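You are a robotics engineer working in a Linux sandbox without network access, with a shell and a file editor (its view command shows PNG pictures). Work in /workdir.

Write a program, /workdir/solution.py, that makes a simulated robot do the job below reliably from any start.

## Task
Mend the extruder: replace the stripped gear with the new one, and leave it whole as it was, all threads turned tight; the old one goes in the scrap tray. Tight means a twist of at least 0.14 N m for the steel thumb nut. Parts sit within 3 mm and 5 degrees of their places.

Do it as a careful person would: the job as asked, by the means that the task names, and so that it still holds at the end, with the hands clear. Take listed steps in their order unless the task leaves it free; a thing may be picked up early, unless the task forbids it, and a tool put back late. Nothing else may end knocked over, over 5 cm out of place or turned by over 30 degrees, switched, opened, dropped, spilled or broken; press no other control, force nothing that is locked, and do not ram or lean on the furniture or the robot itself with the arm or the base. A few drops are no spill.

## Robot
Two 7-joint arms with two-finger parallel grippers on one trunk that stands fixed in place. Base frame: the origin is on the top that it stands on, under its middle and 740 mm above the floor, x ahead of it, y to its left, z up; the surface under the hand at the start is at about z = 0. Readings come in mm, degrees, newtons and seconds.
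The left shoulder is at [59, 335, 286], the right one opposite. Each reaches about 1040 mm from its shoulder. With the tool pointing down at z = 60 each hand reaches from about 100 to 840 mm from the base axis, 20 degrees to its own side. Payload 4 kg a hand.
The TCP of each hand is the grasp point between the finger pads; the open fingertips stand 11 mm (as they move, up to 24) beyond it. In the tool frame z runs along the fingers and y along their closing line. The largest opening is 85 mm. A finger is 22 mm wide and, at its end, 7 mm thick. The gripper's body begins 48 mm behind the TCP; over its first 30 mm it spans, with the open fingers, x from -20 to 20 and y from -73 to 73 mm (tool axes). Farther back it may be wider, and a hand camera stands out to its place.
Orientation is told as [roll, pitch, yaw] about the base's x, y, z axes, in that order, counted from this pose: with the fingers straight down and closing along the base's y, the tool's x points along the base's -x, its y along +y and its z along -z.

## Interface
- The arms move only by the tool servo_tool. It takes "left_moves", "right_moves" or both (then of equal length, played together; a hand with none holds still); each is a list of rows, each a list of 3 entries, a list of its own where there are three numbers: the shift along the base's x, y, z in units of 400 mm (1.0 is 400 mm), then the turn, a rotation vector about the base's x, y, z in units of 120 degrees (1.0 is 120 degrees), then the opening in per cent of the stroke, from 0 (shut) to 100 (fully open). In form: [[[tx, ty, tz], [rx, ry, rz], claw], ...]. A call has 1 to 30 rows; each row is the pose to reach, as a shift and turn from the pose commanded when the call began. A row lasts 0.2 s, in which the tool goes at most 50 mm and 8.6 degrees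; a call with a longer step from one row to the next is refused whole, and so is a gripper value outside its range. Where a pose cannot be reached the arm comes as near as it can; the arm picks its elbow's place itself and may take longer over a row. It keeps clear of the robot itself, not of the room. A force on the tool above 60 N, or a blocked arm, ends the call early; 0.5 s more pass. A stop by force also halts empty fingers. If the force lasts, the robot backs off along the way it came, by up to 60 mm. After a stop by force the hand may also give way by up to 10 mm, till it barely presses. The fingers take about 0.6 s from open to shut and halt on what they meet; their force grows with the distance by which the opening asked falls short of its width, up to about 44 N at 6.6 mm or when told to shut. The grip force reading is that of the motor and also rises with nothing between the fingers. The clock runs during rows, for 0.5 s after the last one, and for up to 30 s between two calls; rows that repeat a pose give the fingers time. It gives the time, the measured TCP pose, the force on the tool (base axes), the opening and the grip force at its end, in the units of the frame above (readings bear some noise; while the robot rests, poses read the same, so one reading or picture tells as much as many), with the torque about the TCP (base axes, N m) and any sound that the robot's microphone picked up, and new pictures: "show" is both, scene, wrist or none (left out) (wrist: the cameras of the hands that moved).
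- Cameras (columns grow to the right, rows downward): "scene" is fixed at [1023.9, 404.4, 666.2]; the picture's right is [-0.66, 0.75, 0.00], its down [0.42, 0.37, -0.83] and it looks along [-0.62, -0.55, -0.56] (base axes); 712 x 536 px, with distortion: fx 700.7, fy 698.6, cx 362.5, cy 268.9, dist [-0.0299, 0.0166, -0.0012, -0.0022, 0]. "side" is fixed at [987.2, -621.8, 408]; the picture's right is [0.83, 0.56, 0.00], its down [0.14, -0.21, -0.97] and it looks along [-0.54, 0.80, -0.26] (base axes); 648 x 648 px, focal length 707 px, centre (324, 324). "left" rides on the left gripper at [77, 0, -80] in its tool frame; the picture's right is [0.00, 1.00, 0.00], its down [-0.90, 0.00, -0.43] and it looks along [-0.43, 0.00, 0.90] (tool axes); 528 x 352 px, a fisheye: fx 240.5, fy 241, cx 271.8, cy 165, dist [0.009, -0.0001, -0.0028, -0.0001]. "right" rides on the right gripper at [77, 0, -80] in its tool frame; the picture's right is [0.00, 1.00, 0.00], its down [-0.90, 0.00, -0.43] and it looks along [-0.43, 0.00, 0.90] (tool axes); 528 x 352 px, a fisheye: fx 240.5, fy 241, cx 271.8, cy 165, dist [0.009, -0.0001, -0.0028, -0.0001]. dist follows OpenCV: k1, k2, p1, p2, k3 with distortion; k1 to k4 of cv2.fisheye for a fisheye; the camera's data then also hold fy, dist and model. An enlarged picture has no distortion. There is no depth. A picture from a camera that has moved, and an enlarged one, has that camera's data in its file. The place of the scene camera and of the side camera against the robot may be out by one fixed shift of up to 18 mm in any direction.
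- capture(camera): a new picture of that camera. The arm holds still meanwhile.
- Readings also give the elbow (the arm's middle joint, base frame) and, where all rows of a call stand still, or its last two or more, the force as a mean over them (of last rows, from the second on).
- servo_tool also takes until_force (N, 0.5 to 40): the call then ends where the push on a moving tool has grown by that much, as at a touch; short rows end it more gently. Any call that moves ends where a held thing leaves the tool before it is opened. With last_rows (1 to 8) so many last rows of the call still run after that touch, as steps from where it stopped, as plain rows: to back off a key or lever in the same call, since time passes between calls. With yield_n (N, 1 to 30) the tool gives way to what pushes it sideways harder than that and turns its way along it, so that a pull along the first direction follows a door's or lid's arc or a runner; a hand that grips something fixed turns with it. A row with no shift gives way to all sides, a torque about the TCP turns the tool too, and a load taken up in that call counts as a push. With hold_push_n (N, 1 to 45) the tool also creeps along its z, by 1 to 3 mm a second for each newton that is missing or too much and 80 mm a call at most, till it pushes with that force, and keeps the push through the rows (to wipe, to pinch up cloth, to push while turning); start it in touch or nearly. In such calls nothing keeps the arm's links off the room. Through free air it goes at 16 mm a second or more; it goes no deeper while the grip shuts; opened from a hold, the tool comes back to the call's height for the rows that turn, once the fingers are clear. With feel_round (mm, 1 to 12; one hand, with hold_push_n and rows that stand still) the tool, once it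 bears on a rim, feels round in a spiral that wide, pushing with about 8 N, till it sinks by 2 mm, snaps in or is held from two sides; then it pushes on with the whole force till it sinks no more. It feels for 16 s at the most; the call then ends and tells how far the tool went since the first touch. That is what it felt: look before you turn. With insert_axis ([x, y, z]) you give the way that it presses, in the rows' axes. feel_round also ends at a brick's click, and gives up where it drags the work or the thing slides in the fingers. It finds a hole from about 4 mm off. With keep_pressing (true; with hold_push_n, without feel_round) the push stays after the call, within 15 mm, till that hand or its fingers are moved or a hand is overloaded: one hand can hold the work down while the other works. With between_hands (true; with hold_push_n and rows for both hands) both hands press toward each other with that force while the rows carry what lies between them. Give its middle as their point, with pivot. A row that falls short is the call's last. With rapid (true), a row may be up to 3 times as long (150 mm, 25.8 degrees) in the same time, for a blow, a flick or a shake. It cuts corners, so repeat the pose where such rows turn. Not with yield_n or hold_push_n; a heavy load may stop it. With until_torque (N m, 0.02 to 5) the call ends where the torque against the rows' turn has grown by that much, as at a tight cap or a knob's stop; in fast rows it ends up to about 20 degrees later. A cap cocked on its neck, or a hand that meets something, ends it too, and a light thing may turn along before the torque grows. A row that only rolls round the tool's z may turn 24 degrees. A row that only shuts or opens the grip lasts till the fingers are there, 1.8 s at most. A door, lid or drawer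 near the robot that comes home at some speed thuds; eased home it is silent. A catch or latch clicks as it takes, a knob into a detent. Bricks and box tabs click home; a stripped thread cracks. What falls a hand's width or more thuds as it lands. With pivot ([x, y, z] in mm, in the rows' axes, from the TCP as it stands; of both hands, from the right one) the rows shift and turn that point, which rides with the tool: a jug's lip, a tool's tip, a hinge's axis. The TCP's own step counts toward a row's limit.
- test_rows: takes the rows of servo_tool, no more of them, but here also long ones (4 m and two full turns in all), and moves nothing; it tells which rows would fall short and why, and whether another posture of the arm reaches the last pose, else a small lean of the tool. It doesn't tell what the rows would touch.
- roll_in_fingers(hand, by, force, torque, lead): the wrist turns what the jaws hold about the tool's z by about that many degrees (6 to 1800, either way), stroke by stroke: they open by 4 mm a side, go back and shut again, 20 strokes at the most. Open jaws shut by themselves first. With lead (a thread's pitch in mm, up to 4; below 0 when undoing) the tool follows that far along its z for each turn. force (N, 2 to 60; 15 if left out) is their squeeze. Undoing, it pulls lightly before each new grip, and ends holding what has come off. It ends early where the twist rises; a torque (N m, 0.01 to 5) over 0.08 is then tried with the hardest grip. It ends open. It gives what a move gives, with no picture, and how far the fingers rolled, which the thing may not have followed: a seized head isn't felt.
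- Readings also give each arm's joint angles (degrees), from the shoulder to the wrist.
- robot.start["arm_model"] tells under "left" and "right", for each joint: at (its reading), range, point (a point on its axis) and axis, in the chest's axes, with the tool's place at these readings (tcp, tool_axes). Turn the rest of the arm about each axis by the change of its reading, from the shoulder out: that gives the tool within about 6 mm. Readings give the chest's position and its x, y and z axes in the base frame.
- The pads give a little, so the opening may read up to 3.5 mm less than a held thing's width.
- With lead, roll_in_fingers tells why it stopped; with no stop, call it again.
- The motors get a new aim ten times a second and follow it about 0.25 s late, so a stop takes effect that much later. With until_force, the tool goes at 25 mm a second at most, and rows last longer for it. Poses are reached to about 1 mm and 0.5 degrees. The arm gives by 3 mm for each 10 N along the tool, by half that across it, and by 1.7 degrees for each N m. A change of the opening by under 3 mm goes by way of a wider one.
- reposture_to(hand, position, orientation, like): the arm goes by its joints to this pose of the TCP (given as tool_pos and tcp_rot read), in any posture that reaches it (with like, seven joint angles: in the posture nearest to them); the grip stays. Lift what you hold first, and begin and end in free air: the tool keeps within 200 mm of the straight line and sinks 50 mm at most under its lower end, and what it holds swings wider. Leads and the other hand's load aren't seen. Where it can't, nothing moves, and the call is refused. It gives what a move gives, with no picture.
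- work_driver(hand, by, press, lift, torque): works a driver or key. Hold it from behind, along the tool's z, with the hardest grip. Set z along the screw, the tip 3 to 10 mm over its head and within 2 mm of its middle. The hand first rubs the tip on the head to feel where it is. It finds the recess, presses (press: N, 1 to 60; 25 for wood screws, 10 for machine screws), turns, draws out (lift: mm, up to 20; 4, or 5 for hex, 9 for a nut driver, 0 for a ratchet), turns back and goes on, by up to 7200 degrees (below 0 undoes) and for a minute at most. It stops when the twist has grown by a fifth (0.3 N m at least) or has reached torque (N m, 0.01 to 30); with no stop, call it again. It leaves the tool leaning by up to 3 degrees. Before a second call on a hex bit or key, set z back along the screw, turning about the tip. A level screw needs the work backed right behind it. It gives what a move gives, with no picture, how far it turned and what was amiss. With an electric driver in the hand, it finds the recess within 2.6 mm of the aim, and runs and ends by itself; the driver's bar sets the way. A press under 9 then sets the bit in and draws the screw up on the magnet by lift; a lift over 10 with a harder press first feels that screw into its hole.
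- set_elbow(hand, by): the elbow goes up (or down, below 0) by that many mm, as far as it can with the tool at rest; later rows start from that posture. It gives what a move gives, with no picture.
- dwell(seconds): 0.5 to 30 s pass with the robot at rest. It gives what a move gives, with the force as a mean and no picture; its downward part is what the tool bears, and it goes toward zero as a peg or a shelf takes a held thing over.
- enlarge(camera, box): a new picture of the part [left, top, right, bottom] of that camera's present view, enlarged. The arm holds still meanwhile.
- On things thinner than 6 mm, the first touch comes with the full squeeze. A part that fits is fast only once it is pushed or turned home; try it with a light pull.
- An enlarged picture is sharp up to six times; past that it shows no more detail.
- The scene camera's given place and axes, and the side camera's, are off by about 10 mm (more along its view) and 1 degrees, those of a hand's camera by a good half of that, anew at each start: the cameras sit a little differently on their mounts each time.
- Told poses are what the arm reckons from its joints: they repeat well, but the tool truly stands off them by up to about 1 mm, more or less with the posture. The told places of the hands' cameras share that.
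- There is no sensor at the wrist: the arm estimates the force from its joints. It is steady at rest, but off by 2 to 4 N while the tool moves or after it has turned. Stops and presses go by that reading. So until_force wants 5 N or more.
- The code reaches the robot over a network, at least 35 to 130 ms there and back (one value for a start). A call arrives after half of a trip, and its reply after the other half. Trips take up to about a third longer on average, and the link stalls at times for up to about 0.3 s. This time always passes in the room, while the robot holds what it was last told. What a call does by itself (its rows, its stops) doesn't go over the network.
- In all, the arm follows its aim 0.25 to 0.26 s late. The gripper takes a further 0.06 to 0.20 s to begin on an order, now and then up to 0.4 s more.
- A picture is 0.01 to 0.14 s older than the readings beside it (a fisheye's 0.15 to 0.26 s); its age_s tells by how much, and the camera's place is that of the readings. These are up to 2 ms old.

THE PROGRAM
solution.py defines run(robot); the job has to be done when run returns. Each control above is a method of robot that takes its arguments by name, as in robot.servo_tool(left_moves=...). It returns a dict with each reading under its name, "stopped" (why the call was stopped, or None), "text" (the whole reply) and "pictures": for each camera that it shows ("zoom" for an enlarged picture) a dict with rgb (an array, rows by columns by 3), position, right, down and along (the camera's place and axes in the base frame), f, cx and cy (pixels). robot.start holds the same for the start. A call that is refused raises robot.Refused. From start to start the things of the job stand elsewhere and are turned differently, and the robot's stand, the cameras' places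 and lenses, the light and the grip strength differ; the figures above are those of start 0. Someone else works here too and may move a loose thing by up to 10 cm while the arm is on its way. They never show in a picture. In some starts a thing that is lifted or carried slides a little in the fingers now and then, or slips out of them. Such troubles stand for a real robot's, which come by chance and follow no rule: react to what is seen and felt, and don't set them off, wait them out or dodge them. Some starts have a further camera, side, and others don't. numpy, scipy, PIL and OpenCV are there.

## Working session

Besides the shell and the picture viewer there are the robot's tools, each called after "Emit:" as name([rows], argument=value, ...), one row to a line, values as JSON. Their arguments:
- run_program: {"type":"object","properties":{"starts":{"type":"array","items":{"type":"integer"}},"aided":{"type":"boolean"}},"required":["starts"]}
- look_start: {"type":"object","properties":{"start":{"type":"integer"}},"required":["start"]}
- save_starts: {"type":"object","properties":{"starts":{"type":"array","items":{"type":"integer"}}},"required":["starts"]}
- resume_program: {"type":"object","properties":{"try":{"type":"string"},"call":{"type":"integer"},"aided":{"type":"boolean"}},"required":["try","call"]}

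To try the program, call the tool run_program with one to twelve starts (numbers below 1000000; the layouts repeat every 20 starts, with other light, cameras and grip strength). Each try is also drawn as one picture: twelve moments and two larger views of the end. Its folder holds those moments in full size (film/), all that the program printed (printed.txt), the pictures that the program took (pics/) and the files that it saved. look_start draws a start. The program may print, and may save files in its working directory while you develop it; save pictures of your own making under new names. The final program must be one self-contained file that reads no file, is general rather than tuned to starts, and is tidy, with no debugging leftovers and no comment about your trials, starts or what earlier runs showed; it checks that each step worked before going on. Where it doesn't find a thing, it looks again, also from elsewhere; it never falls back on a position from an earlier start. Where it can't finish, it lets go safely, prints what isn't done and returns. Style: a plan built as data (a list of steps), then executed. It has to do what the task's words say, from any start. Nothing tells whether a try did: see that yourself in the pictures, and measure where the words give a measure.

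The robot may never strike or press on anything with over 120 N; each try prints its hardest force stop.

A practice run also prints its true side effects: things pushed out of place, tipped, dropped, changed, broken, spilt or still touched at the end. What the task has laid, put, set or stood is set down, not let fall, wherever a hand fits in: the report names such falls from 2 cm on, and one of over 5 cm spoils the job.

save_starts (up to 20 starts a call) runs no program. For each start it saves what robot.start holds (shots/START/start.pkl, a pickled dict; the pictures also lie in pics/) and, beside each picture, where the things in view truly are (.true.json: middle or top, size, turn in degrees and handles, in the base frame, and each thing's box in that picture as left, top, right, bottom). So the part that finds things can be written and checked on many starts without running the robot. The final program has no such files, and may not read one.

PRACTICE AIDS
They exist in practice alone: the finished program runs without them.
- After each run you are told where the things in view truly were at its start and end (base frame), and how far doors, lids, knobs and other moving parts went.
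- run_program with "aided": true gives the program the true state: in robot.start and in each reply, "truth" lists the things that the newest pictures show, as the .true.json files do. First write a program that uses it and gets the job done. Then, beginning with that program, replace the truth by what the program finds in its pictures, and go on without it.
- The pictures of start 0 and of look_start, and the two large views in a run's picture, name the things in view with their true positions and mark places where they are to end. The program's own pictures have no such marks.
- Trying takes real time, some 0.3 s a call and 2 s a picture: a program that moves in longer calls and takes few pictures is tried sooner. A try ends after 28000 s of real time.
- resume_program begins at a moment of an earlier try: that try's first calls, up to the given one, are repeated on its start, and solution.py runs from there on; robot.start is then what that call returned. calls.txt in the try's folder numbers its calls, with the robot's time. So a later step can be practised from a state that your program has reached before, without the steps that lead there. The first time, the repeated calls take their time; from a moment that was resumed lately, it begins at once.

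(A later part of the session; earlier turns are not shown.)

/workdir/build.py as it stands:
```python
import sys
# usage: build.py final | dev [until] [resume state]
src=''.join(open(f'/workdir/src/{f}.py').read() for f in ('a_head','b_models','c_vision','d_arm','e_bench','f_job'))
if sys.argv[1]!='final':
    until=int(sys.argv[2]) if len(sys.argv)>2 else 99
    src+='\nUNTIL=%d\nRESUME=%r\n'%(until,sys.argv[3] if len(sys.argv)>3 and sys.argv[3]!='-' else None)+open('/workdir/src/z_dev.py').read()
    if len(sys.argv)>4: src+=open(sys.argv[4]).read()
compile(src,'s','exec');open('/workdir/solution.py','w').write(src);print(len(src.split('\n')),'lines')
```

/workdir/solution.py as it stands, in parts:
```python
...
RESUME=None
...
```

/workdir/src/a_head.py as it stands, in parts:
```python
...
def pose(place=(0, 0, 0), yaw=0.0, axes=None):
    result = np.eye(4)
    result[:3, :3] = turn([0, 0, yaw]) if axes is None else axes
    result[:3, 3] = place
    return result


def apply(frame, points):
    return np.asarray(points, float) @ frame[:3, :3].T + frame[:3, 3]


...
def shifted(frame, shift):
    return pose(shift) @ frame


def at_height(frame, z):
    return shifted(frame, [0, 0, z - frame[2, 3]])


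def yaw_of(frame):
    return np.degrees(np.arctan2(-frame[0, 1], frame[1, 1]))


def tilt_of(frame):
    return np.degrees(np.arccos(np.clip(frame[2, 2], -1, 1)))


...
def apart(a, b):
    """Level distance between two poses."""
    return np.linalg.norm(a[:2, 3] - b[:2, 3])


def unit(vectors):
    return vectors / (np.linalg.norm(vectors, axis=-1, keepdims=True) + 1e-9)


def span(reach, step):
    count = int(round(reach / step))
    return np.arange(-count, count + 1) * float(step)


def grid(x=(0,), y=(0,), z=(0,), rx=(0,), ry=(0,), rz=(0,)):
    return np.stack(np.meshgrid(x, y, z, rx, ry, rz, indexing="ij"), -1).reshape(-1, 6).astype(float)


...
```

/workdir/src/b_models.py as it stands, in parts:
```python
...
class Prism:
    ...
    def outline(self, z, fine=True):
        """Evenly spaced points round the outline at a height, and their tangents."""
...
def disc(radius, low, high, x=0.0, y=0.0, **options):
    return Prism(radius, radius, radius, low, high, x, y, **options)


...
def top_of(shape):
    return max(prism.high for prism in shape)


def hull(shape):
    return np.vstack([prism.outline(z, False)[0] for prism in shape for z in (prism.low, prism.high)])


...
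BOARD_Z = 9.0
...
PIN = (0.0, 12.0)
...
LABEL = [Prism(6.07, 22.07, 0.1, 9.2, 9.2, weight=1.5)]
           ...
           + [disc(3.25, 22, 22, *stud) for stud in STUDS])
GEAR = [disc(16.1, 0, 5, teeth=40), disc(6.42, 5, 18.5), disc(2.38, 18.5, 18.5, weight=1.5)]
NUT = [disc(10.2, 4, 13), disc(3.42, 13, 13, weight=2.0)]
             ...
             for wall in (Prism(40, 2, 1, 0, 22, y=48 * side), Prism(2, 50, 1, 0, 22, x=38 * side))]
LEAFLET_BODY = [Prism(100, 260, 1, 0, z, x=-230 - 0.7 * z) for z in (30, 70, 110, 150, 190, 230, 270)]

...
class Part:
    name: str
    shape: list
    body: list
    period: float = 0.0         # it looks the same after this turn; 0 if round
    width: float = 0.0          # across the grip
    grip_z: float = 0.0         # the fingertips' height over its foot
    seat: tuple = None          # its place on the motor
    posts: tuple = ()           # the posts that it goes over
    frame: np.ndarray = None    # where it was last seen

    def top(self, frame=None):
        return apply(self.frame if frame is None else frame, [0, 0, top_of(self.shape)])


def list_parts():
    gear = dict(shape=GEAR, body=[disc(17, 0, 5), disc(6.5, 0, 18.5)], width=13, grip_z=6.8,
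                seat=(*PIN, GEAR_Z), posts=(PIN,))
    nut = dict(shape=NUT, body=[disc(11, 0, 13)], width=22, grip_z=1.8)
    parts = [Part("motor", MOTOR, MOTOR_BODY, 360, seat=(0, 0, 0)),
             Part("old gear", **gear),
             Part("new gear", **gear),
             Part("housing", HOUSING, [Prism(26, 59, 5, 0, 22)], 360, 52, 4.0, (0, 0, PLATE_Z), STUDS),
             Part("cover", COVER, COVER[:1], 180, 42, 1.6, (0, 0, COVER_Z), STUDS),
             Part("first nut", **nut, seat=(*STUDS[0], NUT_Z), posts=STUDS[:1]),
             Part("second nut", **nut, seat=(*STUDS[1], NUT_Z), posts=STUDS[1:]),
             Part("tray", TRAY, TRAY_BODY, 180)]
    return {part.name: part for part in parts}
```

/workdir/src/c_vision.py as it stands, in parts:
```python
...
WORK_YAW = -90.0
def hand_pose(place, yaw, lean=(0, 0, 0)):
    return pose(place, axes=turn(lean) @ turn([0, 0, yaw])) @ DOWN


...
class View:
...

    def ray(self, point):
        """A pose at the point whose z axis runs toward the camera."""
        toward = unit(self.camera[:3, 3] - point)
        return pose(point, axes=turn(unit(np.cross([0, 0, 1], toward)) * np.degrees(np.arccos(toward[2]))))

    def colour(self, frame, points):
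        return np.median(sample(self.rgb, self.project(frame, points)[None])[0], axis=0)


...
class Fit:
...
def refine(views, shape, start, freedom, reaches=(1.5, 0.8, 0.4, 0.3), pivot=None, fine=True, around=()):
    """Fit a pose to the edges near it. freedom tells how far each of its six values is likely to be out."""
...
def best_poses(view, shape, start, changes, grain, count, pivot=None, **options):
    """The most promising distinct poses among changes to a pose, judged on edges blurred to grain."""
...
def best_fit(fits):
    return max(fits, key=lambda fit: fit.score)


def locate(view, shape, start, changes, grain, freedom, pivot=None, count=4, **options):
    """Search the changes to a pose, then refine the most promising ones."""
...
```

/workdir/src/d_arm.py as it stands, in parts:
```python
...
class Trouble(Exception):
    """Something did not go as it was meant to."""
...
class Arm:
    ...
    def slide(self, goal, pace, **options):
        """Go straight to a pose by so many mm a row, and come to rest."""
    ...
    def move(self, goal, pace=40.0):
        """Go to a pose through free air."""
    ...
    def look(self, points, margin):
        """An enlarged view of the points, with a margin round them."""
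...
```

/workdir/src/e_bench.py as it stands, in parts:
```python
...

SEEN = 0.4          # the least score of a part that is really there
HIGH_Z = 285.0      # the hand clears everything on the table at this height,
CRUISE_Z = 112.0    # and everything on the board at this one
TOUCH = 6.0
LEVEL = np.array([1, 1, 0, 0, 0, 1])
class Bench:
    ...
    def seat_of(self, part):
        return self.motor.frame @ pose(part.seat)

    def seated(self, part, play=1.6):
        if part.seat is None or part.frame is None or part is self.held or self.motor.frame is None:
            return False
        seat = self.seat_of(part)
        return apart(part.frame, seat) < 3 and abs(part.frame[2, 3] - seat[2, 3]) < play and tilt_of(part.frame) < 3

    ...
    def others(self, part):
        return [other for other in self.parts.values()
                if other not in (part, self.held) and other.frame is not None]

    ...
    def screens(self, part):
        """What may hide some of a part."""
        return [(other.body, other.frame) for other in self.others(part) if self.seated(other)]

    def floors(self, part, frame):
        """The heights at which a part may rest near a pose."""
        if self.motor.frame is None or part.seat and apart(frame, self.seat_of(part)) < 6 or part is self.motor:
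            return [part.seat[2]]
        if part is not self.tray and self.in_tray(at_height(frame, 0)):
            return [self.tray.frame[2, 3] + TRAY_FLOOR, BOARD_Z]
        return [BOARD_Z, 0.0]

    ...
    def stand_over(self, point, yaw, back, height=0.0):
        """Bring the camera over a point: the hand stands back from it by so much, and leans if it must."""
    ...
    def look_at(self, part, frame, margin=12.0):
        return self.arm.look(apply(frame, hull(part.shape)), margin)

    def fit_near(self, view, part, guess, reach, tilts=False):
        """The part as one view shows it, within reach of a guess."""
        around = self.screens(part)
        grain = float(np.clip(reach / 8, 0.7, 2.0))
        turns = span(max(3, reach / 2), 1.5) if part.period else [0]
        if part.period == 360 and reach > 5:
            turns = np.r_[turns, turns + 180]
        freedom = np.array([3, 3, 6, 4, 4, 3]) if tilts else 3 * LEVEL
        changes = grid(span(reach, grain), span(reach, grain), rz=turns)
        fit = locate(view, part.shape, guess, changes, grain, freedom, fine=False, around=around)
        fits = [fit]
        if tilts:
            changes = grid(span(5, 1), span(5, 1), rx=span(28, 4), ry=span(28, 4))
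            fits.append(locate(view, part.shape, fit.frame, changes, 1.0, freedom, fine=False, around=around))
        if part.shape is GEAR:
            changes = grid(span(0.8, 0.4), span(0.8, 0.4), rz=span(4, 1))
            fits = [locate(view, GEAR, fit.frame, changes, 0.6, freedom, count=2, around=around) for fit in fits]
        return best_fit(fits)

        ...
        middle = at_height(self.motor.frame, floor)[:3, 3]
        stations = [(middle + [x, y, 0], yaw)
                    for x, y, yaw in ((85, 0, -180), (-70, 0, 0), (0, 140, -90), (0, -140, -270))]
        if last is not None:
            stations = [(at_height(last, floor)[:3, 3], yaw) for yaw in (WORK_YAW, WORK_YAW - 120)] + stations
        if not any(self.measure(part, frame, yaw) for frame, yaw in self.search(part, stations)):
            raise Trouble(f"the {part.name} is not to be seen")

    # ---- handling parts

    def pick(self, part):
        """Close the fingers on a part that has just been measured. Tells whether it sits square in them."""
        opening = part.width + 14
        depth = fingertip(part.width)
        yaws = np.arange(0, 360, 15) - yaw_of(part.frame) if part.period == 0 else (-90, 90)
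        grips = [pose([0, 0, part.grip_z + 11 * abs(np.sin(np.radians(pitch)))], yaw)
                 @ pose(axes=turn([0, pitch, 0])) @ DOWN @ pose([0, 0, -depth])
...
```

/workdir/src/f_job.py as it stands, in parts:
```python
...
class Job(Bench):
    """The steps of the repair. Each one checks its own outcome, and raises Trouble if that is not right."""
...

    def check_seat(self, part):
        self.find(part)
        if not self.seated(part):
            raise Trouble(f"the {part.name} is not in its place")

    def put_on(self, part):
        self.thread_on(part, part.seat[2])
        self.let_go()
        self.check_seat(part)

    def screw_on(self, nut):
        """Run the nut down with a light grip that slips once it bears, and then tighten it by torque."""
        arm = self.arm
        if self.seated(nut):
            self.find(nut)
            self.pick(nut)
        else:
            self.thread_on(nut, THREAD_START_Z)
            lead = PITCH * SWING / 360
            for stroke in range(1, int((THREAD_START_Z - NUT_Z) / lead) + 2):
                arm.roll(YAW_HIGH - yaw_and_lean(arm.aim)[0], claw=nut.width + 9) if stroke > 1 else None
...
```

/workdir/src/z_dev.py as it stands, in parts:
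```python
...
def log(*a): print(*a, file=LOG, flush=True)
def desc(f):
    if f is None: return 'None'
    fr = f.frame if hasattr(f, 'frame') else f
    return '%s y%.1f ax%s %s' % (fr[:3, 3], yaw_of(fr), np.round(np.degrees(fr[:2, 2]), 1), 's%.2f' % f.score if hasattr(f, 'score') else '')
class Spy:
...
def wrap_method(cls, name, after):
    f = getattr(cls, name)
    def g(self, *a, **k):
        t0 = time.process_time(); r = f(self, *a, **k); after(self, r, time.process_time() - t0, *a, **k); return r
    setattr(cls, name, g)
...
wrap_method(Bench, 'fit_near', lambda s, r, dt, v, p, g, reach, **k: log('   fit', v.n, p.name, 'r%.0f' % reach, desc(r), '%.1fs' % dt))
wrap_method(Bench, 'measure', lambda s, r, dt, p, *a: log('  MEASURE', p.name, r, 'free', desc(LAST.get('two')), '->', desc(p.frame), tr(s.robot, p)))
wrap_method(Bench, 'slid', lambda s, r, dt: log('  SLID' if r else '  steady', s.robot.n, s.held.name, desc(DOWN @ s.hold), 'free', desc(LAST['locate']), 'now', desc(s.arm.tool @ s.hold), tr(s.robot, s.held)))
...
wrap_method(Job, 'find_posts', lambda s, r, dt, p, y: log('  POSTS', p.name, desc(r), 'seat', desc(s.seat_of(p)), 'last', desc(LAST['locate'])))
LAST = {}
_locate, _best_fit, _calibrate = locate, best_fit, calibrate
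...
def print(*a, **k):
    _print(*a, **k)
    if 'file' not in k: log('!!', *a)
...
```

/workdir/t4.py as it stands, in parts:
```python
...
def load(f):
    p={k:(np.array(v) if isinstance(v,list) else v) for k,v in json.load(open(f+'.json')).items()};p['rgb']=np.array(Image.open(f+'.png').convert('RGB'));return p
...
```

```bash
cd /workdir && sed -n 28,32p runs/011_start0/calls.txt | cut -c1-150; cat > x1.py <<'E'
def run(robot):
    global JOB
    spy = Spy(robot); st = pickle.load(open(RESUME, 'rb')); spy.start = st['start']
    JOB = job = Job(spy); arm = job.arm
    for k, f in st['frames'].items(): job.parts[k].frame = f
    arm.__dict__.update(st['arm']); c = st['frames']['cover']
    rad = unit(np.r_[c[:2, 3] - arm.shoulder[:2], 0]); tan = np.cross([0, 0, 1], rad); up = np.array([0, 0, 1.]); B = np.array([rad, tan, up])
    orig = arm.read
    def read(r): arm.q = np.array(r['right_joint angles']); return orig(r)
    arm.read = read
    def note(tag, goal, q0):
        v = arm.look(apply(c, hull(LABEL)), 8); f = refine([v], LABEL, c, 3 * LEVEL, (2, 1, .5, .3))
        print('%-10s told-goal' % tag, B @ (v.tool[:3, 3] - goal[:3, 3]), 'true-told', B[:2] @ (c[:3, 3] - f.frame[:3, 3]), 'dq', np.round(arm.q - q0, 1))
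    for yaw in (-90, 0):
        goal = hand_pose(c[:3, 3] + [0, 0, 58], yaw); arm.move(goal); arm.move(goal); print(arm.q)
        for tag, d, pace in [('t+ fast', 40 * tan, 40), ('t- fast', -40 * tan, 40), ('t+ slow', 8 * tan, 2), ('t- slow', -8 * tan, 2), ('r+ fast', 40 * rad, 40), ('r- fast', -40 * rad, 40), ('r+ slow', 8 * rad, 2), ('r- slow', -8 * rad, 2)][:8 if yaw else 4]:
            arm.slide(shifted(goal, -d), 40); q0 = arm.q; arm.slide(goal, pace); note(tag, goal, q0)
            if tag == 't- fast': q0 = arm.q; arm.read(spy.dwell(seconds=1.5)); note('dwell', goal, q0)
        for s in (1, -1):
            arm.slide(shifted(goal, 24 * up - 40 * s * tan), 40); arm.slide(shifted(goal, 24 * up), 40)
            for h in (24, 12, 0):
                q0 = arm.q; g = shifted(goal, h * up); arm.slide(g, 3); note('t%+d dn%d' % (s, h), g, q0)
E
python build.py dev 99 /workdir/runs/011_start0/state1.pkl x1.py
```

```text
28 36.8 s servo_tool
29 38.1 s servo_tool
30 38.2 s enlarge
31 40.3 s servo_tool
32 41.8 s servo_tool
1277 lines
```

Emit:
resume_program(try="011_start0", call=29)

```text
start 0: the program ran to its end; ended at 117 s after 78 calls; force stops 0; side effects: none; picture: runs/012_start0/film.png
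truly, at the start (base frame, mm): new gear middle [606.0, 15.0, 18.0], turned -72.0 degrees; gear housing middle [540.0, -1.0, 66.0], turned 90.0 degrees; housing cover middle [540.0, 0.0, 81.0], turned 90.0 degrees; steel thumb nut middle [554.0, -39.0, 92.0], turned 90.0 degrees; steel thumb nut middle [526.0, 39.0, 92.0], turned 90.0 degrees; scrap tray top [432.0, 20.0, 13.0], turned 66.0 degrees; extruder leaflet middle [246.0, 30.0, 133.0], turned 86.0 degrees; scrap tray middle [432.0, 20.0, 20.0], turned 66.0 degrees; extruder motor middle [540.0, 0.0, 53.0], turned 90.0 degrees; extruder project board middle [540.0, 0.0, 25.0], turned 90.0 degrees; blue t-shirt middle [323.0, 473.0, 34.0], its own corners (two of the hem, then the upper outer ends) [[324.0, 542.0, 2.0], [323.0, 486.0, 1.0], [230.0, 445.0, 1.0], [405.0, 532.0, 5.0]], the middle of its top edge [318.0, 382.0, 2.0], 21% lying open; yellow patch plug middle [438.0, -378.0, 14.0], turned 90.0 degrees; yellow patch lead middle [305.0, -378.0, 12.0]
truly, at the end (base frame, mm): new gear middle [606.0, 15.0, 18.0], turned -72.0 degrees; gear housing middle [540.0, -1.0, 66.0], turned 90.0 degrees; housing cover middle [540.0, 0.0, 81.0], turned 90.0 degrees; steel thumb nut middle [554.0, -39.0, 92.0], turned 90.0 degrees; steel thumb nut middle [526.0, 39.0, 92.0], turned 90.0 degrees; scrap tray top [432.0, 20.0, 13.0], turned 66.0 degrees; extruder motor middle [540.0, 0.0, 53.0], turned 90.0 degrees; extruder project board middle [540.0, 0.0, 25.0], turned 90.0 degrees; scrap tray middle [432.0, 20.0, 20.0], turned 66.0 degrees; extruder leaflet middle [246.0, 30.0, 133.0], turned 86.0 degrees; blue t-shirt middle [323.0, 473.0, 34.0], its own corners (two of the hem, then the upper outer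 ends) [[324.0, 542.0, 2.0], [323.0, 486.0, 1.0], [230.0, 445.0, 1.0], [405.0, 532.0, 5.0]], the middle of its top edge [318.0, 382.0, 2.0], 21% lying open; yellow patch plug middle [438.0, -378.0, 14.0], turned 90.0 degrees
0.   0.2 -0.1 -0.1  3.9]
dwell      told-goal [ 0.28 -0.03  0.6 ] true-told [-0.18  0.35] dq [0. 0. 0. 0. 0. 0. 0.]
t+ slow    told-goal [ 0.38 -0.1   0.7 ] true-told [-0.21  0.45] dq [ 0.8  0.   0.2  0.  -0.1 -0.1 -0.6]
t- slow    told-goal [0.55 0.03 0.9 ] true-told [-0.23  0.29] dq [-0.8 -0.1  0.1  0.1 -0.1 -0.1  0.7]
r+ fast    told-goal [ 0.08 -0.07 -0.26] true-told [-0.31  0.4 ] dq [  3.6   3.9   1.4 -10.1   0.2   4.4   3.3]
r- fast    told-goal [ 0.51 -0.3   0.69] true-told [-0.27 -0.06] dq [-4.4 -4.  -2.2 11.5  0.5 -4.7 -4.3]
r+ slow    told-goal [-0.24  0.63  0.55] true-told [ 0.01 -0.01] dq [ 0.7  0.7  0.3 -2.   0.   0.9  0.6]
r- slow    told-goal [0.38 0.08 0.65] true-told [-0.3   0.16] dq [-0.7 -0.9 -0.2  2.1 -0.2 -0.9 -0.6]
t+1 dn24   told-goal [0.28 0.31 0.72] true-told [-0.25 -0.03] dq [0. 0. 0. 0. 0. 0. 0.]
t+1 dn12   told-goal [0.14 0.27 0.43] true-told [-0.26  0.11] dq [-0.1  0.7  0.5  1.1  0.4 -1.6 -0.4]
t+1 dn0    told-goal [ 0.75 -0.04  0.64] true-told [-0.18  0.12] dq [-0.3  1.2 -0.7  0.8  1.4 -0.9 -0.9]
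t-1 dn24   told-goal [0.04 0.12 0.22] true-told [-0.16  0.12] dq [0. 0. 0. 0. 0. 0. 0.]
t-1 dn12   told-goal [-0.07  0.18  0.52] true-told [-0.08  0.05] dq [ 0.   0.7  0.5  1.   0.4 -1.5 -0.4]
t-1 dn0    told-goal [0.21 0.24 0.52] true-told [-0.01  0.02] dq [ 0.   0.7  0.5  0.9  0.4 -1.4 -0.4]
[  6.4  65.9 -74.6  68.9  61.8  85.3 109.1]
t+ fast    told-goal [0.05 0.07 0.05] true-told [-0.01  0.05] dq [ 3.8 -0.1 -0.3  0.5  0.   0.  -4.3]
t- fast    told-goal [-0.22 -0.    0.36] true-told [-0.16 -0.02] dq [-4.3  0.4 -1.2  0.5  1.   0.5  3.3]
dwell      told-goal [-0.2   0.24  0.45] true-told [-0.08  0.3 ] dq [0.  0.  0.  0.  0.  0.1 0. ]
t+ slow    told-goal [-0.26  0.29  0.06] true-told [-0.18  0.41] dq [ 0.9  0.   0.2  0.1 -0.2 -0.1 -0.8]
t- slow    told-goal [0.51 0.23 0.13] true-told [0.01 0.19] dq [-0.6  0.1  0.  -0.3  0.   0.1  0.9]
t+1 dn24   told-goal [ 0.43 -0.25  0.24] true-told [ 0.08 -0.01] dq [0. 0. 0. 0. 0. 0. 0.]
t+1 dn12   told-goal [-0.07 -0.08  0.13] true-told [0.12 0.29] dq [-0.2  0.7  0.6  1.1  0.5 -1.3 -0.6]
t+1 dn0    told-goal [-0.34 -0.14  0.04] true-told [-0.17  0.31] dq [-0.1  0.7  0.6  1.   0.4 -1.3 -0.5]
t-1 dn24   told-goal [ 0.57 -0.05 -0.06] true-told [-0.02  0.35] dq [ 0.  -0.1  0.1  0.   0.   0.   0. ]
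t-1 dn12   told-goal [-0.1  -0.17  0.16] true-told [-0.12  0.29] dq [-0.2  0.7  0.5  1.2  0.4 -1.3 -0.5]
t-1 dn0    told-goal [0.06 0.03 0.07] true-told [0.11 0.48] dq [ 0.   0.8  0.7  0.8  0.5 -1.3 -0.4]
```

```bash
cd /workdir && head -2 runs/012_start0/printed.txt; python - <<'E'
import json,glob,numpy as np
out=[]
for k in range(20):
    T=[]
    for f in glob.glob(f'shots/{k}/pics/*.true.json'):
        tr=json.load(open(f));T+=tr if isinstance(tr,list) else tr['things']
    E=[t for t in T if 'cover' in t['name']][0]['centre'];L=[t for t in T if 'leaflet' in t['name']][0]
    a=np.radians(L['yaw']-90);c=np.array(L['centre'][:2])-E[:2];R=np.array([[np.cos(a),-np.sin(a)],[np.sin(a),np.cos(a)]])
    out.append((k,[np.round(c+R@[96.5,s*210]).astype(int).tolist() for s in (-1,1)]))
print(out)
s=open('src/e_bench.py').read()
a=s.index('    def fit_near');b=s.index('    # ---- handling parts')
s=s[:a]+'''    def fit_near(self, view, part, guess, reach, loose=False):
        """The part as one view shows it, within reach of a guess. If loose, its height and tilt are open too."""
        around = self.screens(part)

        def fit_among(start, changes, grain, freedom):
            fit = locate(view, part.shape, start, changes, grain, freedom, fine=False, around=around)
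            if part.shape is GEAR:
                phases = grid(span(0.8, 0.4), span(0.8, 0.4), rz=span(4, 1))
                fit = locate(view, GEAR, fit.frame, phases, 0.6, freedom, count=2, around=around)
            return fit

        grain = float(np.clip(reach / 8, 0.7, 2.0))
        turns = span(max(3, reach / 2), 1.5) if part.period else [0]
        if part.period == 360 and loose:
            turns = np.r_[turns, turns + 180]
        fit = fit_among(guess, grid(span(reach, grain), span(reach, grain), rz=turns), grain, [3, 3, 5 * loose, 0, 0, 3])
        if loose and part.shape is not NUT and fit.score < 0.8:
            shifts = span(5, 1) if part.shape is GEAR else span(3, 1.5)
            leaning = fit_among(fit.frame, grid(shifts, shifts, rx=span(28, 4), ry=span(28, 4)), 1.0, [3, 3, 5, 4, 4, 3])
            if leaning.score > fit.score + 0.12:
                return leaning
        return fit

    def mistaken(self, view, part, frame):
        """Whether what was seen is a drawing on the leaflet, or another part of the same shape."""
        if self.motor.frame is not None and frame[0, 3] < self.motor.frame[0, 3] + LEAFLET_X:
            return True
        if part.name == "new gear":
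            red, _, blue = view.colour(frame, disc(11.5, 0, 5).outline(5)[0])
            if blue < 0.55 * red:
                return True
        return any(other.shape is part.shape and apart(other.frame, frame) < 8 for other in self.others(part))

    def measure(self, part, guess, yaw=WORK_YAW):
        """Look at a part from above, near a guess. Tells whether it is there."""
        self.stand_over(part.top(guess), yaw, 55)
        view = self.look_at(part, guess)
        fit = self.fit_near(view, part, guess, 10, loose=True)
        if fit.score < SEEN or self.mistaken(view, part, fit.frame):
            return False
        part.frame = fit.frame
        drop = min((fit.frame[2, 3] - floor for floor in self.floors(part, fit.frame)), key=abs)
        if abs(drop) < part.depth_error and tilt_of(fit.frame) < 3:
            toward = unit(view.camera[:3, 3] - part.top())
            top = part.top() - toward * drop / toward[2]
            level = pose(top - [0, 0, top_of(part.shape)], yaw_of(fit.frame))
            part.frame = refine([view], part.shape, level, 3 * LEVEL, (0.6, 0.4), around=self.screens(part)).frame
        return True

    def spot(self, part, place):
        """The best likeness of a part in a wide view round a place, after a close look at it."""
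        view = self.arm.look(place + hull([disc(125, 0, 0)]), 0)
        grain = float(np.clip(part.shape[0].half_y / 9, 1.5, 5))
        turns = np.arange(0, part.period, 8) if part.period else [0]
        changes = grid(span(130, grain), span(130, grain), rz=turns)
        likely = best_poses(view, part.shape, pose(place), changes, grain, 8, fine=False, everywhere=True)
        fits = [self.fit_near(view, part, fit.frame, grain) for fit in likely]
        fits = [fit for fit in fits if fit.score > 0.5 * SEEN and not self.mistaken(view, part, fit.frame)]
        best = Fit(None, 0.0)
        for fit in sorted(fits, key=lambda fit: -fit.score)[:2]:
            if best.score < SURE:
                close = self.look_at(part, fit.frame)
                fit = self.fit_near(close, part, fit.frame, 8, loose=True)
                best = best if self.mistaken(close, part, fit.frame) else best_fit([best, fit])
        return best

    def search(self, part, stations):
        """Likely poses of a part, seen from (place, yaw) stations: sure ones at once, doubtful ones at the end."""
        doubtful = []
        for place, yaw in stations:
            self.stand_over(place, yaw, 35, 200)
            fit = self.spot(part, place)
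            if fit.score > SURE:
                yield fit.frame, yaw
            elif fit.score > 0.8 * SEEN:
                doubtful.append((fit, yaw))
        for fit, yaw in sorted(doubtful, key=lambda pair: -pair[0].score):
            yield fit.frame, yaw

    def find(self, part):
        """Measure a part where it was last seen; if it is not there, search the board for it."""
        last = part.frame
        if last is not None and self.measure(part, last):
            return
        floor = part.seat[2] if self.seated(part) else BOARD_Z
        middle = at_height(self.motor.frame, floor)[:3, 3]
        stations = [(middle + [x, y, 0], yaw) for y in (0, 170, -170) for x, yaw in ((100, -180), (-70, 0))]
        if last is not None:
            stations = [(at_height(last, floor)[:3, 3], yaw) for yaw in (WORK_YAW, WORK_YAW - 160)] + stations
        if not any(self.measure(part, frame, yaw) for frame, yaw in self.search(part, stations)):
            raise Trouble(f"the {part.name} is not to be seen")

'''+s[b:]
s=s.replace('''SEEN = 0.4          # the least score of a part that is really there
''','''SEEN = 0.4          # the least score of a part that is really there
SURE = 0.58         # a score that mere likenesses do not reach
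''')
open('src/e_bench.py','w').write(s)
s=open('src/b_models.py').read()
s=s.replace('disc(16.1, 0, 5','disc(16.25, 0, 5').replace('LEAFLET_BODY =','LEAFLET_X = -165.0\nLEAFLET_BODY =')
s=s.replace('''    frame: np.ndarray = None ''','''    depth_error: float = 1.6    # how far out one view may be on its height
    frame: np.ndarray = None ''').replace('posts=(PIN,))','posts=(PIN,), depth_error=4)').replace('grip_z=1.8)','grip_z=1.8, depth_error=9)').replace('TRAY_BODY, 180)','TRAY_BODY, 180, depth_error=4)')
open('src/b_models.py','w').write(s)
s=open('src/c_vision.py').read()
a=s.index('    def ray(');b=s.index('    def colour');s=s[:a]+s[b:]
open('src/c_vision.py','w').write(s)
s=open('src/f_job.py').read()
a=s.index('    def check_seat');b=s.index('    def put_on')
s=s[:a]+'''    def check_seat(self, part):
        """Measure a part's height on the extruder by the parallax between two views from opposite sides."""
        seat = pose(self.seat_of(part)[:3, 3], yaw_of(part.frame))
        places, slopes = [], []
        for yaw in (-180, 0):
            self.stand_over(part.top(seat), yaw, 10)
            view = self.look_at(part, seat, 8)
            fit = self.fit_near(view, part, seat, 7)
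            if fit.score < 0.8 * SEEN:
                raise Trouble(f"the {part.name} is not to be seen in its place")
            sight = view.camera[:3, 3] - part.top(fit.frame)
            places.append(fit.frame[:3, 3])
            slopes.append(sight / sight[2])
        spread = slopes[0] - slopes[1]
        rise = (places[1] - places[0]) @ spread / (spread @ spread)
        part.frame = pose(np.mean(places, axis=0) + rise * np.mean(slopes, axis=0), yaw_of(fit.frame))
        if not self.seated(part):
            raise Trouble(f"the {part.name} is {rise:.1f} mm above its seat")

'''+s[b:]
open('src/f_job.py','w').write(s)
s=open('src/z_dev.py').read()
s=s.replace("'free', desc(LAST.get('two')), '->', ","").replace("LAST = {}","wrap_method(Job, 'check_seat', lambda s, r, dt, p: log('  SEAT', p.name, desc(p.frame), tr(s.robot, p)))\nLAST = {}")
open('src/z_dev.py','w').write(s)
E
python build.py dev
```

```text
[ 12.6  54.5 -48.4  69.3  39.7  72.6  30.1]
t+ fast    told-goal [ 0.36 -0.08  1.1 ] true-told [-0.09  0.15] dq [ 4.  -0.5  0.5  0.4 -0.5 -0.4 -3.8]
[(0, [[-212, -186], [-183, 233]]), (1, [[-189, -213], [-196, 207]]), (2, [[-231, -261], [-158, 153]]), (3, [[-189, -242], [-174, 178]]), (4, [[-187, -219], [-172, 201]]), (5, [[-210, -199], [-166, 219]]), (6, [[-199, -219], [-184, 201]]), (7, [[-168, -216], [-234, 199]]), (8, [[-212, -253], [-190, 167]]), (9, [[-180, -190], [-195, 230]]), (10, [[-218, -214], [-167, 203]]), (11, [[-172, -175], [-231, 241]]), (12, [[-212, -240], [-183, 179]]), (13, [[-211, -190], [-189, 230]]), (14, [[-185, -188], [-170, 232]]), (15, [[-166, -240], [-210, 178]]), (16, [[-170, -226], [-185, 194]]), (17, [[-160, -198], [-211, 219]]), (18, [[-228, -229], [-169, 187]]), (19, [[-170, -214], [-192, 206]])]
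1271 lines
```

Emit:
run_program(starts=[0,3], aided=true)

```text
start 0: the program ran to its end; ended at 188 s after 96 calls; force stops 0; side effects: none; picture: runs/013_start0/film.png
truly, at the start (base frame, mm): new gear middle [606.0, 15.0, 18.0], turned -72.0 degrees; gear housing middle [540.0, -1.0, 66.0], turned 90.0 degrees; housing cover middle [540.0, 0.0, 81.0], turned 90.0 degrees; steel thumb nut middle [554.0, -39.0, 92.0], turned 90.0 degrees; steel thumb nut middle [526.0, 39.0, 92.0], turned 90.0 degrees; scrap tray top [432.0, 20.0, 13.0], turned 66.0 degrees; extruder leaflet middle [246.0, 30.0, 133.0], turned 86.0 degrees; scrap tray middle [432.0, 20.0, 20.0], turned 66.0 degrees; extruder motor middle [540.0, 0.0, 53.0], turned 90.0 degrees; extruder project board middle [540.0, 0.0, 25.0], turned 90.0 degrees; blue t-shirt middle [323.0, 473.0, 34.0], its own corners (two of the hem, then the upper outer ends) [[324.0, 542.0, 2.0], [323.0, 486.0, 1.0], [230.0, 445.0, 1.0], [405.0, 532.0, 5.0]], the middle of its top edge [318.0, 382.0, 2.0], 21% lying open; yellow patch plug middle [438.0, -378.0, 14.0], turned 90.0 degrees; yellow patch lead middle [305.0, -378.0, 12.0]
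truly, at the end (base frame, mm): new gear middle [606.0, 15.0, 18.0], turned -72.0 degrees; gear housing middle [540.0, -2.0, 66.0], turned 90.0 degrees; housing cover middle [540.0, -1.0, 81.0], turned 90.0 degrees; steel thumb nut middle [540.0, 112.0, 16.0], turned 22.0 degrees; steel thumb nut middle [526.0, 38.0, 92.0], turned 90.0 degrees; scrap tray top [432.0, 20.0, 13.0], turned 66.0 degrees; extruder motor middle [540.0, -1.0, 53.0], turned 90.0 degrees; extruder project board middle [540.0, 0.0, 25.0], turned 90.0 degrees; scrap tray middle [432.0, 20.0, 20.0], turned 66.0 degrees; extruder leaflet middle [246.0, 30.0, 133.0], turned 86.0 degrees; blue t-shirt middle [323.0, 473.0, 34.0], its own corners (two of the hem, then the upper outer ends) [[324.0, 542.0, 2.0], [323.0, 486.0, 1.0], [230.0, 445.0, 1.0], [405.0, 532.0, 5.0]], the middle of its top edge [318.0, 382.0, 2.0], 21% lying open
undo the first thumb nut: a move was cut short (out of reach)
undo the first thumb nut: a move was cut short (out of reach)
undo the first thumb nut: a move was cut short (out of reach)
undo the first thumb nut: a move was cut short (out of reach)
undo the first thumb nut: a move was cut short (out of reach)
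Not done from: undo the first thumb nut

start 3: the program ran to its end; ended at 355 s after 179 calls; force stops 0; side effects: extruder housing is still touched; picture: runs/013_start3/film.png
truly, at the start (base frame, mm): new gear middle [697.0, -70.0, 14.0], turned 88.0 degrees; gear housing middle [540.0, 49.0, 66.0], turned 90.0 degrees; housing cover middle [540.0, 50.0, 81.0], turned 90.0 degrees; steel thumb nut middle [554.0, 11.0, 92.0], turned 90.0 degrees; steel thumb nut middle [526.0, 89.0, 92.0], turned 90.0 degrees; scrap tray top [515.0, 185.0, 13.0], turned 104.0 degrees; yellow patch plug middle [438.0, -328.0, 14.0], turned 90.0 degrees; extruder leaflet middle [262.0, 21.0, 133.0], turned 88.0 degrees; yellow patch lead middle [305.0, -328.0, 12.0]; scrap tray middle [515.0, 185.0, 20.0], turned 104.0 degrees; extruder motor middle [540.0, 50.0, 53.0], turned 90.0 degrees; extruder project board middle [540.0, 50.0, 25.0], turned 90.0 degrees; patch lead board middle [305.0, -428.0, 5.0], turned 90.0 degrees; yellow patch plug middle [172.0, -328.0, 14.0], turned 90.0 degrees
truly, at the end (base frame, mm): new gear middle [697.0, -70.0, 14.0], turned 88.0 degrees; gear housing middle [541.0, 48.0, 124.0], turned 91.0 degrees; housing cover middle [540.0, -111.0, 14.0], turned 90.0 degrees; steel thumb nut middle [470.0, -60.0, 16.0], turned 22.0 degrees; steel thumb nut middle [610.0, -60.0, 16.0], turned -3.0 degrees; stripped gear middle [540.0, 61.0, 66.0], turned 90.0 degrees; scrap tray top [515.0, 185.0, 13.0], turned 104.0 degrees; extruder motor middle [540.0, 50.0, 53.0], turned 91.0 degrees; extruder project board middle [540.0, 50.0, 25.0], turned 90.0 degrees; scrap tray middle [515.0, 185.0, 20.0], turned 104.0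 degrees; extruder leaflet middle [262.0, 21.0, 133.0], turned 88.0 degrees; blue t-shirt middle [323.0, 523.0, 34.0], its own corners (two of the hem, then the upper outer ends) [[323.0, 592.0, 2.0], [323.0, 536.0, 1.0], [229.0, 496.0, 1.0], [405.0, 583.0, 5.0]], the middle of its top edge [318.0, 432.0, 2.0], 21% lying open; yellow patch plug middle [438.0, -328.0, 14.0], turned 90.0 degrees
take off the cover: a move was cut short (stopped in row 6 (right hand): the held thing left the tool; the commanded pose is now the measured one)
take off the gear housing: there is no free place for the housing
take off the gear housing: there is no free place for the housing
take off the gear housing: there is no free place for the housing
take off the gear housing: there is no free place for the housing
take off the gear housing: there is no free place for the housing
let go: there is no free place for the housing
let go: there is no free place for the housing
let go: there is no free place for the housing
let go: there is no free place for the housing
let go: there is no free place for the housing
Not done from: take off the gear housing
```

```bash
cd /workdir; cat > lg.sh <<'E'
#!/bin/bash
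# lg.sh run fromstep tostep [all]
awk -v a=$2 -v b=$3 '/^STEP/{s=$2} s>=a&&s<=b' runs/$1*/log.txt | grep -v 'fit .* r[25] .*[0-9]s$^' | ( [ "$4" = all ] && cat || grep -v '^    \.' ) | sed -e 's/  */ /g; s/\[ /[/g; s/ \]/]/g; s/ax\[-*0\. -*0\.\]//g; s/servo //; s/(right hand)//; s/the commanded pose.*//; s/until_force/uf/' | cut -c1-${W:-200}
E
chmod +x lg.sh; ./lg.sh 013_start0 3 3 all | head -42;  ./lg.sh 013_start3 5 5 all | head -34
```

```text
STEP 3 undo the first thumb nut call 47 t 59.9 cpu 12
 . 48 t63 [551. 16.3 133.5] [-0.4 0. -90.1] F [-1.2 1.8 1.4] Tz 0.37 op 85.1 0.1 j7 59.9 ('d', [0.0, 0.0, 0.0], 90) 
 . 49 t65 [554.5 -93.8 134.4] [-0.4 0. -90.1] F [-2.6 3.1 1.4] Tz 0.53 op 85.1 0.0 j7 69.4 ('d', [2.4, -109.2, -0.4], 0) 
 fit 50 first nut r10 [554.28 -39.93 85.6] y-0.3  s0.62 0.1s
 MEASURE first nut True [554.3 -39.87 86.] y-0.2  [([554.0, -39.0, 92.0], 90.0, 0, [86.0, 99.0]), ([526.0, 39.0, 92.0], 90.0, 0, [86.0, 99.0])]
 . 51 t67 [553.9 -39.5 133.8] [0. -0.2 -90.2] F [-1.9 1.2 -0.3] Tz 0.46 op 36.0 0.1 j7 64.5 ('d', [0.0, 54.1, -0.1], 0) 
 . 52 t68 [554.2 -39.6 128.3] [-0.2 0.2 -89.7] F [-2.5 2.1 0.3] Tz 0.37 op 36.0 0.1 j7 65.3 ('d', [0.2, -0.2, -6.0], 0) 
 fit 53 first nut r3 [554.15 -39.14 86.] y-0.2  s0.80 0.1s
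 . 54 t70 [554.3 -39.2 111.2] [0. 0. -90.1] F [-0.3 -0.4 -0.6] Tz 0.06 op 36.0 0.0 j7 64.8 ('d', [-0.1, 0.6, -16.4], 0) {'uf': 6.0} 
 FEEL short -0.60
 fit 55 first nut r3 [554.07 -38.5 86.] y-0.1  s0.83 0.1s
 . 56 t71 [554.2 -39.3 111.2] [0. 0. -90.1] F [-0.2 -0.3 -0.6] Tz 0.13 op 36.0 0.1 j7 64.8 ('d', [-0.1, 0.6, 0.0], 0) 
 . 57 t72 [554. -38.7 111.2] [-0.1 0.1 -90.1] F [0.4 -0.7 -0.5] Tz 0.08 op 22.1 43.1 j7 64.8 ('d', [0.0, 0.0, 0.0], 0) 
 fit 58 first nut r2 [554.25 -39.03 86.] y-0.2  s0.78 0.1s
 PICK first nut True [0.77 0.18 -25.15] y90.0 ax[-0.1 -0.1] [([554.0, -39.0, 92.0], 90.0, 0, [86.0, 99.0]), ([526.0, 39.0, 92.0], 90.0, 0, [86.0, 99.0])]
 . 59 t77 [554.4 -39.1 111.5] [-0.1 0. 49.9] F [1.4 -0.9 -0.9] Tz -0.16 op 31.7 0.0 j7 -122.2 ('d', [-0.0, -0.0, 0.0], -220) 
 . 60 t83 [554.5 -39.1 111.8] [0. 0.3 25.] F [3.6 -3.4 0.2] Tz -0.46 op 21.6 42.6 j7 136.0 ('d', [-0.0, -0.0, 0.7], 335) 
 . 61 t89 [554. -38.7 112.3] [-0.1 0. 49.9] F [2.3 -0.5 0.2] Tz 0.0 op 31.2 0.0 j7 -124.7 ('d', [-0.0, -0.0, 0.0], -335) 
 . 62 t95 [555.2 -38.9 113.2] [0.1 0.1 24.8] F [4. -1.5 -1.5] Tz -0.46 op 21.1 42.4 j7 136.5 ('d', [-0.0, -0.0, 0.7], 335) 
 . 63 t101 [554.5 -38.4 113.5] [0.1 -0.2 49.6] F [0.5 -1.1 0.4] Tz -0.11 op 31.2 0.0 j7 -122.4 ('d', [-0.0, -0.0, 0.0], -335) 
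 . 64 t107 [554.6 -38.9 113.9] [0. 0.1 25.2] F [6.1 -3.4 -0.7] Tz -0.36 op 21.6 42.8 j7 136.2 ('d', [-0.0, -0.0, 0.7], 335) 
 . 65 t113 [554.2 -38.4 114.] [-0.1 0. 49.6] F [2. -1.8 0.1] Tz 0.0 op 31.2 0.0 j7 -125.1 ('d', [-0.0, -0.0, 0.0], -335) 
 . 66 t118 [554.3 -39.2 114.5] [0. 0. 24.8] F [4.1 -3.4 -0.6] Tz -0.36 op 21.6 42.6 j7 136.1 ('d', [-0.0, -0.0, 0.7], 335) 
 . 67 t124 [553.8 -38.1 114.3] [0. 0. 49.8] F [1.1 -0.3 0.] Tz 0.13 op 31.2 0.1 j7 -123.0 ('d', [-0.0, -0.0, 0.0], -335) 
 . 68 t130 [554.6 -39.3 114.8] [0. 0.1 24.9] F [3.8 -3.4 -0.4] Tz -0.38 op 22.1 42.8 j7 138.2 ('d', [-0.0, -0.0, 0.7], 335) 
 . 69 t136 [554. -37.7 114.3] [0.1 0.2 49.8] F [2.2 -1.3 -0.9] Tz -0.08 op 31.7 0.1 j7 -126.6 ('d', [-0.0, -0.0, 0.0], -335) 
 . 70 t142 [554.9 -38.4 116.] [0. 0. 24.8] F [3.9 -2.8 0.4] Tz -0.19 op 22.1 42.1 j7 137.0 ('d', [-0.0, -0.0, 0.7], 335) 
 . 71 t146 [554. -39.9 115.7] [0. 0.3 -149.9] F [-0.7 0.9 0.] Tz 0.02 op 31.7 0.1 j7 31.4 ('d', [-0.0, -0.0, 0.0], -175) 
 . 72 roll_ t156 [554. -39.5 121.] [0.1 0.1 39.8] F [4.5 -3.4 -2.7] Tz -0.46 op 22.1 43.6 j7 172.2 {'by': -1080, 'force': 25, 'lead': -0.8} it has come off its thread and is still held ['fingers rolle
 . 73 t157 [554. -39.5 121.] [0.1 0.1 39.8] F [4.4 -3.5 -2.7] Tz -0.49 op 22.1 43.3 j7 172.2 ('d', [0.0, 0.0, 0.0], 0) 
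 . 74 t159 [553.4 -38.6 125.] [0.1 0.1 39.8] F [0. 0.8 0.1] Tz -0.17 op 22.1 43.9 j7 171.2 ('d', [0.0, 0.0, 3.1], 0) {'uf': 12.0} 
 . 75 t160 [553.7 -39.3 137.1] [0.1 0.1 39.8] F [-0.1 0.4 0.3] Tz 0.04 op 22.1 43.8 j7 169.6 ('d', [0.0, 0.0, 13.0], 0) 
 SLID 76 first nut [1.6 0.08 -26.8] y90.0 ax[-1.1 -0.1] free [554.94 -38.03 110.15] y129.7 ax[-0.7 -0.7] s0.84 now [554.82 -38.21 110.3] y129.8 ax[-0.7 -0.8] [([554.0, -39.0, 118.0], 126.0, 0, [112.0,
 . 77 t164 [554.5 -40.9 135.8] [0.3 0.2 70.3] F [0.1 -0.3 -0.1] Tz 0.05 op 22.1 44.2 j7 175.7 ('d', [0.0, -0.0, 0.0], 230) 
 . 78 t165 [546.1 53.2 137.1] [0.3 -0.6 69.7] F [0.7 -0.6 1.6] Tz -0.01 op 22.1 0.4 j7 175.2 ('d', [-13.8, 150.4, 1.7], 0) 
!! undo the first thumb nut: a move was cut short (out of reach)
 . 79 t166 [545. 52.7 138.4] [0.3 -0.5 69.6] F [0.4 -0.5 1.6] Tz 0.03 op 22.1 44.5 j7 175.1 ('d', [0.0, 0.0, 2.0], 0) 
 . 80 t167 [545.1 52.6 138.7] [0.3 -0.6 69.6] F [0.4 -0.6 1.6] Tz 0.04 op 22.1 44.0 j7 175.1 ('d', [0.0, -0.0, 0.0], 200) 
 . 81 t168 [544.4 64. 138.6] [0.4 -0.7 69.5] F [0.2 -1.1 1.5] Tz -0.05 op 22.1 43.8 j7 175.5 ('d', [-5.5, 58.1, 0.1], 0) 
!! undo the first thumb nut: a move was cut short (out of reach)
 . 82 t169 [544.3 63.9 138.3] [0.5 -0.7 69.5] F [0.3 -0.5 1.4] Tz -0.08 op 22.1 43.9 j7 175.5 ('d', [0.0, -0.0, 0.0], 200) 
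 . 83 t170 [544.1 74. 137.3] [0.4 -0.6 69.] F [-0.4 -0.2 1.4] Tz -0.11 op 22.1 44.2 j7 175.3 ('d', [-4.4, 47.0, 0.2], 0) 
STEP 5 take off the cover call 126 t 292.5 cpu 16
 . 127 t294 [540.1 -5. 134.3] [0.1 -0.1 -90.] F [0. -1.1 -0.5] Tz 0.02 op 33.5 0.0 j7 90.0 ('d', [-70.0, 109.8, -0.1], 0) 
 fit 128 cover r10 [540.05 48.72 76.94] y0.7  s0.92 0.1s
 MEASURE cover True [540.05 48.71 77.] y0.7  [([540.0, 49.0, 82.0], 91.0, 0, [77.0, 86.0])]
 . 129 t296 [540.4 -6.2 134.3] [0.1 -0.1 -90.] F [-0.4 -0.2 -0.9] Tz -0.14 op 33.5 0.0 j7 90.2 ('d', [-0.0, -1.3, -0.1], 0) 
 fit 130 cover r10 [540.38 48.69 76.93] y0.7  s0.90 0.2s
 MEASURE cover True [540.38 48.69 77.] y0.7  [([540.0, 49.0, 82.0], 91.0, 0, [77.0, 86.0])]
 . 131 t298 [540.1 48.7 133.6] [-0.3 0.2 -89.] F [-2. -1.5 -0.1] Tz 0.01 op 56.7 0.1 j7 83.0 ('d', [0.1, 54.9, -0.1], 1) 
 . 132 t299 [539.9 48.8 113.7] [0. -0.1 -89.1] F [-1. 0.2 0.7] Tz 0.07 op 56.7 0.0 j7 83.5 ('d', [0.2, -0.0, -20.0], 0) 
 fit 133 cover r3 [540.28 48.77 77.] y0.7  s0.93 0.1s
 . 134 t301 [540.5 48.8 101.1] [0. -0.1 -89.6] F [0.1 0.2 0.8] Tz -0.05 op 56.7 0.0 j7 83.4 ('d', [0.2, 0.0, -12.5], 0) {'uf': 6.0} 
 FEEL short -0.10
 fit 135 cover r3 [540.17 48.73 77.] y0.7  s0.92 0.1s
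 . 136 t302 [540.6 48.8 101.3] [0. -0.1 -89.6] F [0.5 0.2 0.9] Tz -0.02 op 56.7 0.1 j7 83.4 ('d', [-0.1, -0.0, 0.0], 0) 
 . 137 t304 [540.5 48.8 101.3] [0.1 0. -89.6] F [0.5 0.3 0.6] Tz -0.03 op 41.9 34.3 j7 83.4 ('d', [0.0, 0.0, 0.0], 0) 
 fit 138 cover r2 [540.64 48.96 77.] y0.1  s0.87 0.1s
 PICK cover True [-0.26 0.21 -24.36] y89.7  [([541.0, 49.0, 82.0], 90.0, 0, [77.0, 86.0])]
 . 139 t306 [540.4 48.5 123.8] [0. -0.1 -89.6] F [0. -0.8 -2.] Tz -0.18 op 41.9 33.6 j7 82.8 ('d', [0.0, 0.0, 22.2], 0) {'uf': 12.0} 
 . 140 t307 [540.6 49. 136.7] [0. -0.1 -89.6] F [-1.3 -0.1 -2.6] Tz -0.12 op 41.9 33.8 j7 82.0 ('d', [0.0, 0.0, 13.0], 0) 
 steady 141 cover [-0.26 0.21 -24.36] y89.7  free [540.84 49.11 112.2] y0.1 ax[0. 0.2] s0.93 now [540.81 49.22 112.34] y0.1 ax[0. 0.1] [([541.0, 49.0, 117.0], 90.0, 0, [112.0, 121.0])]
 . 142 t310 [539.9 -111.9 136.6] [0. -0.1 -89.6] F [-0.5 -1.5 -1.8] Tz -0.05 op 41.9 33.8 j7 105.0 ('d', [-0.6, -160.4, -0.2], 0) 
 . 143 t312 [539.4 -111.6 66.7] [0.2 0.3 -89.6] F [0.1 -1.1 0.6] Tz 0.04 op 0.0 27.3 j7 108.9 ('d', [-0.0, 0.2, -69.1], 0) stopped in row 6 : the held thing left the tool; 
!! take off the cover: a move was cut short (stopped in row 6 : the held thing left the tool; 
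 . 144 t314 [539.7 -111.7 134.8] [0.2 0.3 -89.6] F [-0.5 -1.7 -1.6] Tz -0.15 op 0.0 27.3 j7 105.5 ('d', [0.0, 0.0, 67.6], 0) 
 . 145 t315 [539. -166.2 134.2] [0. -0.1 -90.] F [0.1 -0.7 -0.6] Tz -0.07 op 0.0 27.3 j7 111.9 ('d', [0.1, -54.6, -0.4], 0) 
 fit 146 cover r10 [540.32 -110.84 8.9] y0.3  s0.90 0.2s
 MEASURE cover True [540.32 -110.83 9.] y0.3  [([540.0, -111.0, 14.0], 90.0, 0, [9.0, 18.0])]
 . 147 t317 [540.2 -110.3 134.1] [-0.1 -0.1 -89.6] F [0.8 -0.6 -1.1] Tz -0.06 op 55.5 0.0 j7 104.9 ('d', [1.0, 55.4, 0.0], 0) 
 . 148 t319 [540.6 -110.9 45.8] [-0.1 -0.1 -89.6] F [-0.7 -1.4 -0.1] Tz -0.01 op 55.5 0.1 j7 109.2 ('d', [0.1, -0.3, -88.3], 0) 
 fit 149 cover r3 [540.55 -110.83 9.] y0.2  s0.89 0.1s
 . 150 t321 [541. -111. 33.2] [-0.1 -0.1 -89.6] F [-0.3 1.4 -0.1] Tz 0.08 op 55.5 0.1 j7 109.7 ('d', [0.1, 0.0, -12.6], 0) {'uf': 6.0} 
 FEEL short -0.00
 fit 151 cover r3 [540.68 -111.09 9.] y0.3  s0.89 0.1s
 . 152 t322 [541.1 -110.9 33.4] [0. 0. -89.6] F [-0.3 1.5 -0.1] Tz 0.08 op 55.5 0.0 j7 109.7 ('d', [0.1, -0.3, -0.0], 0) 
```

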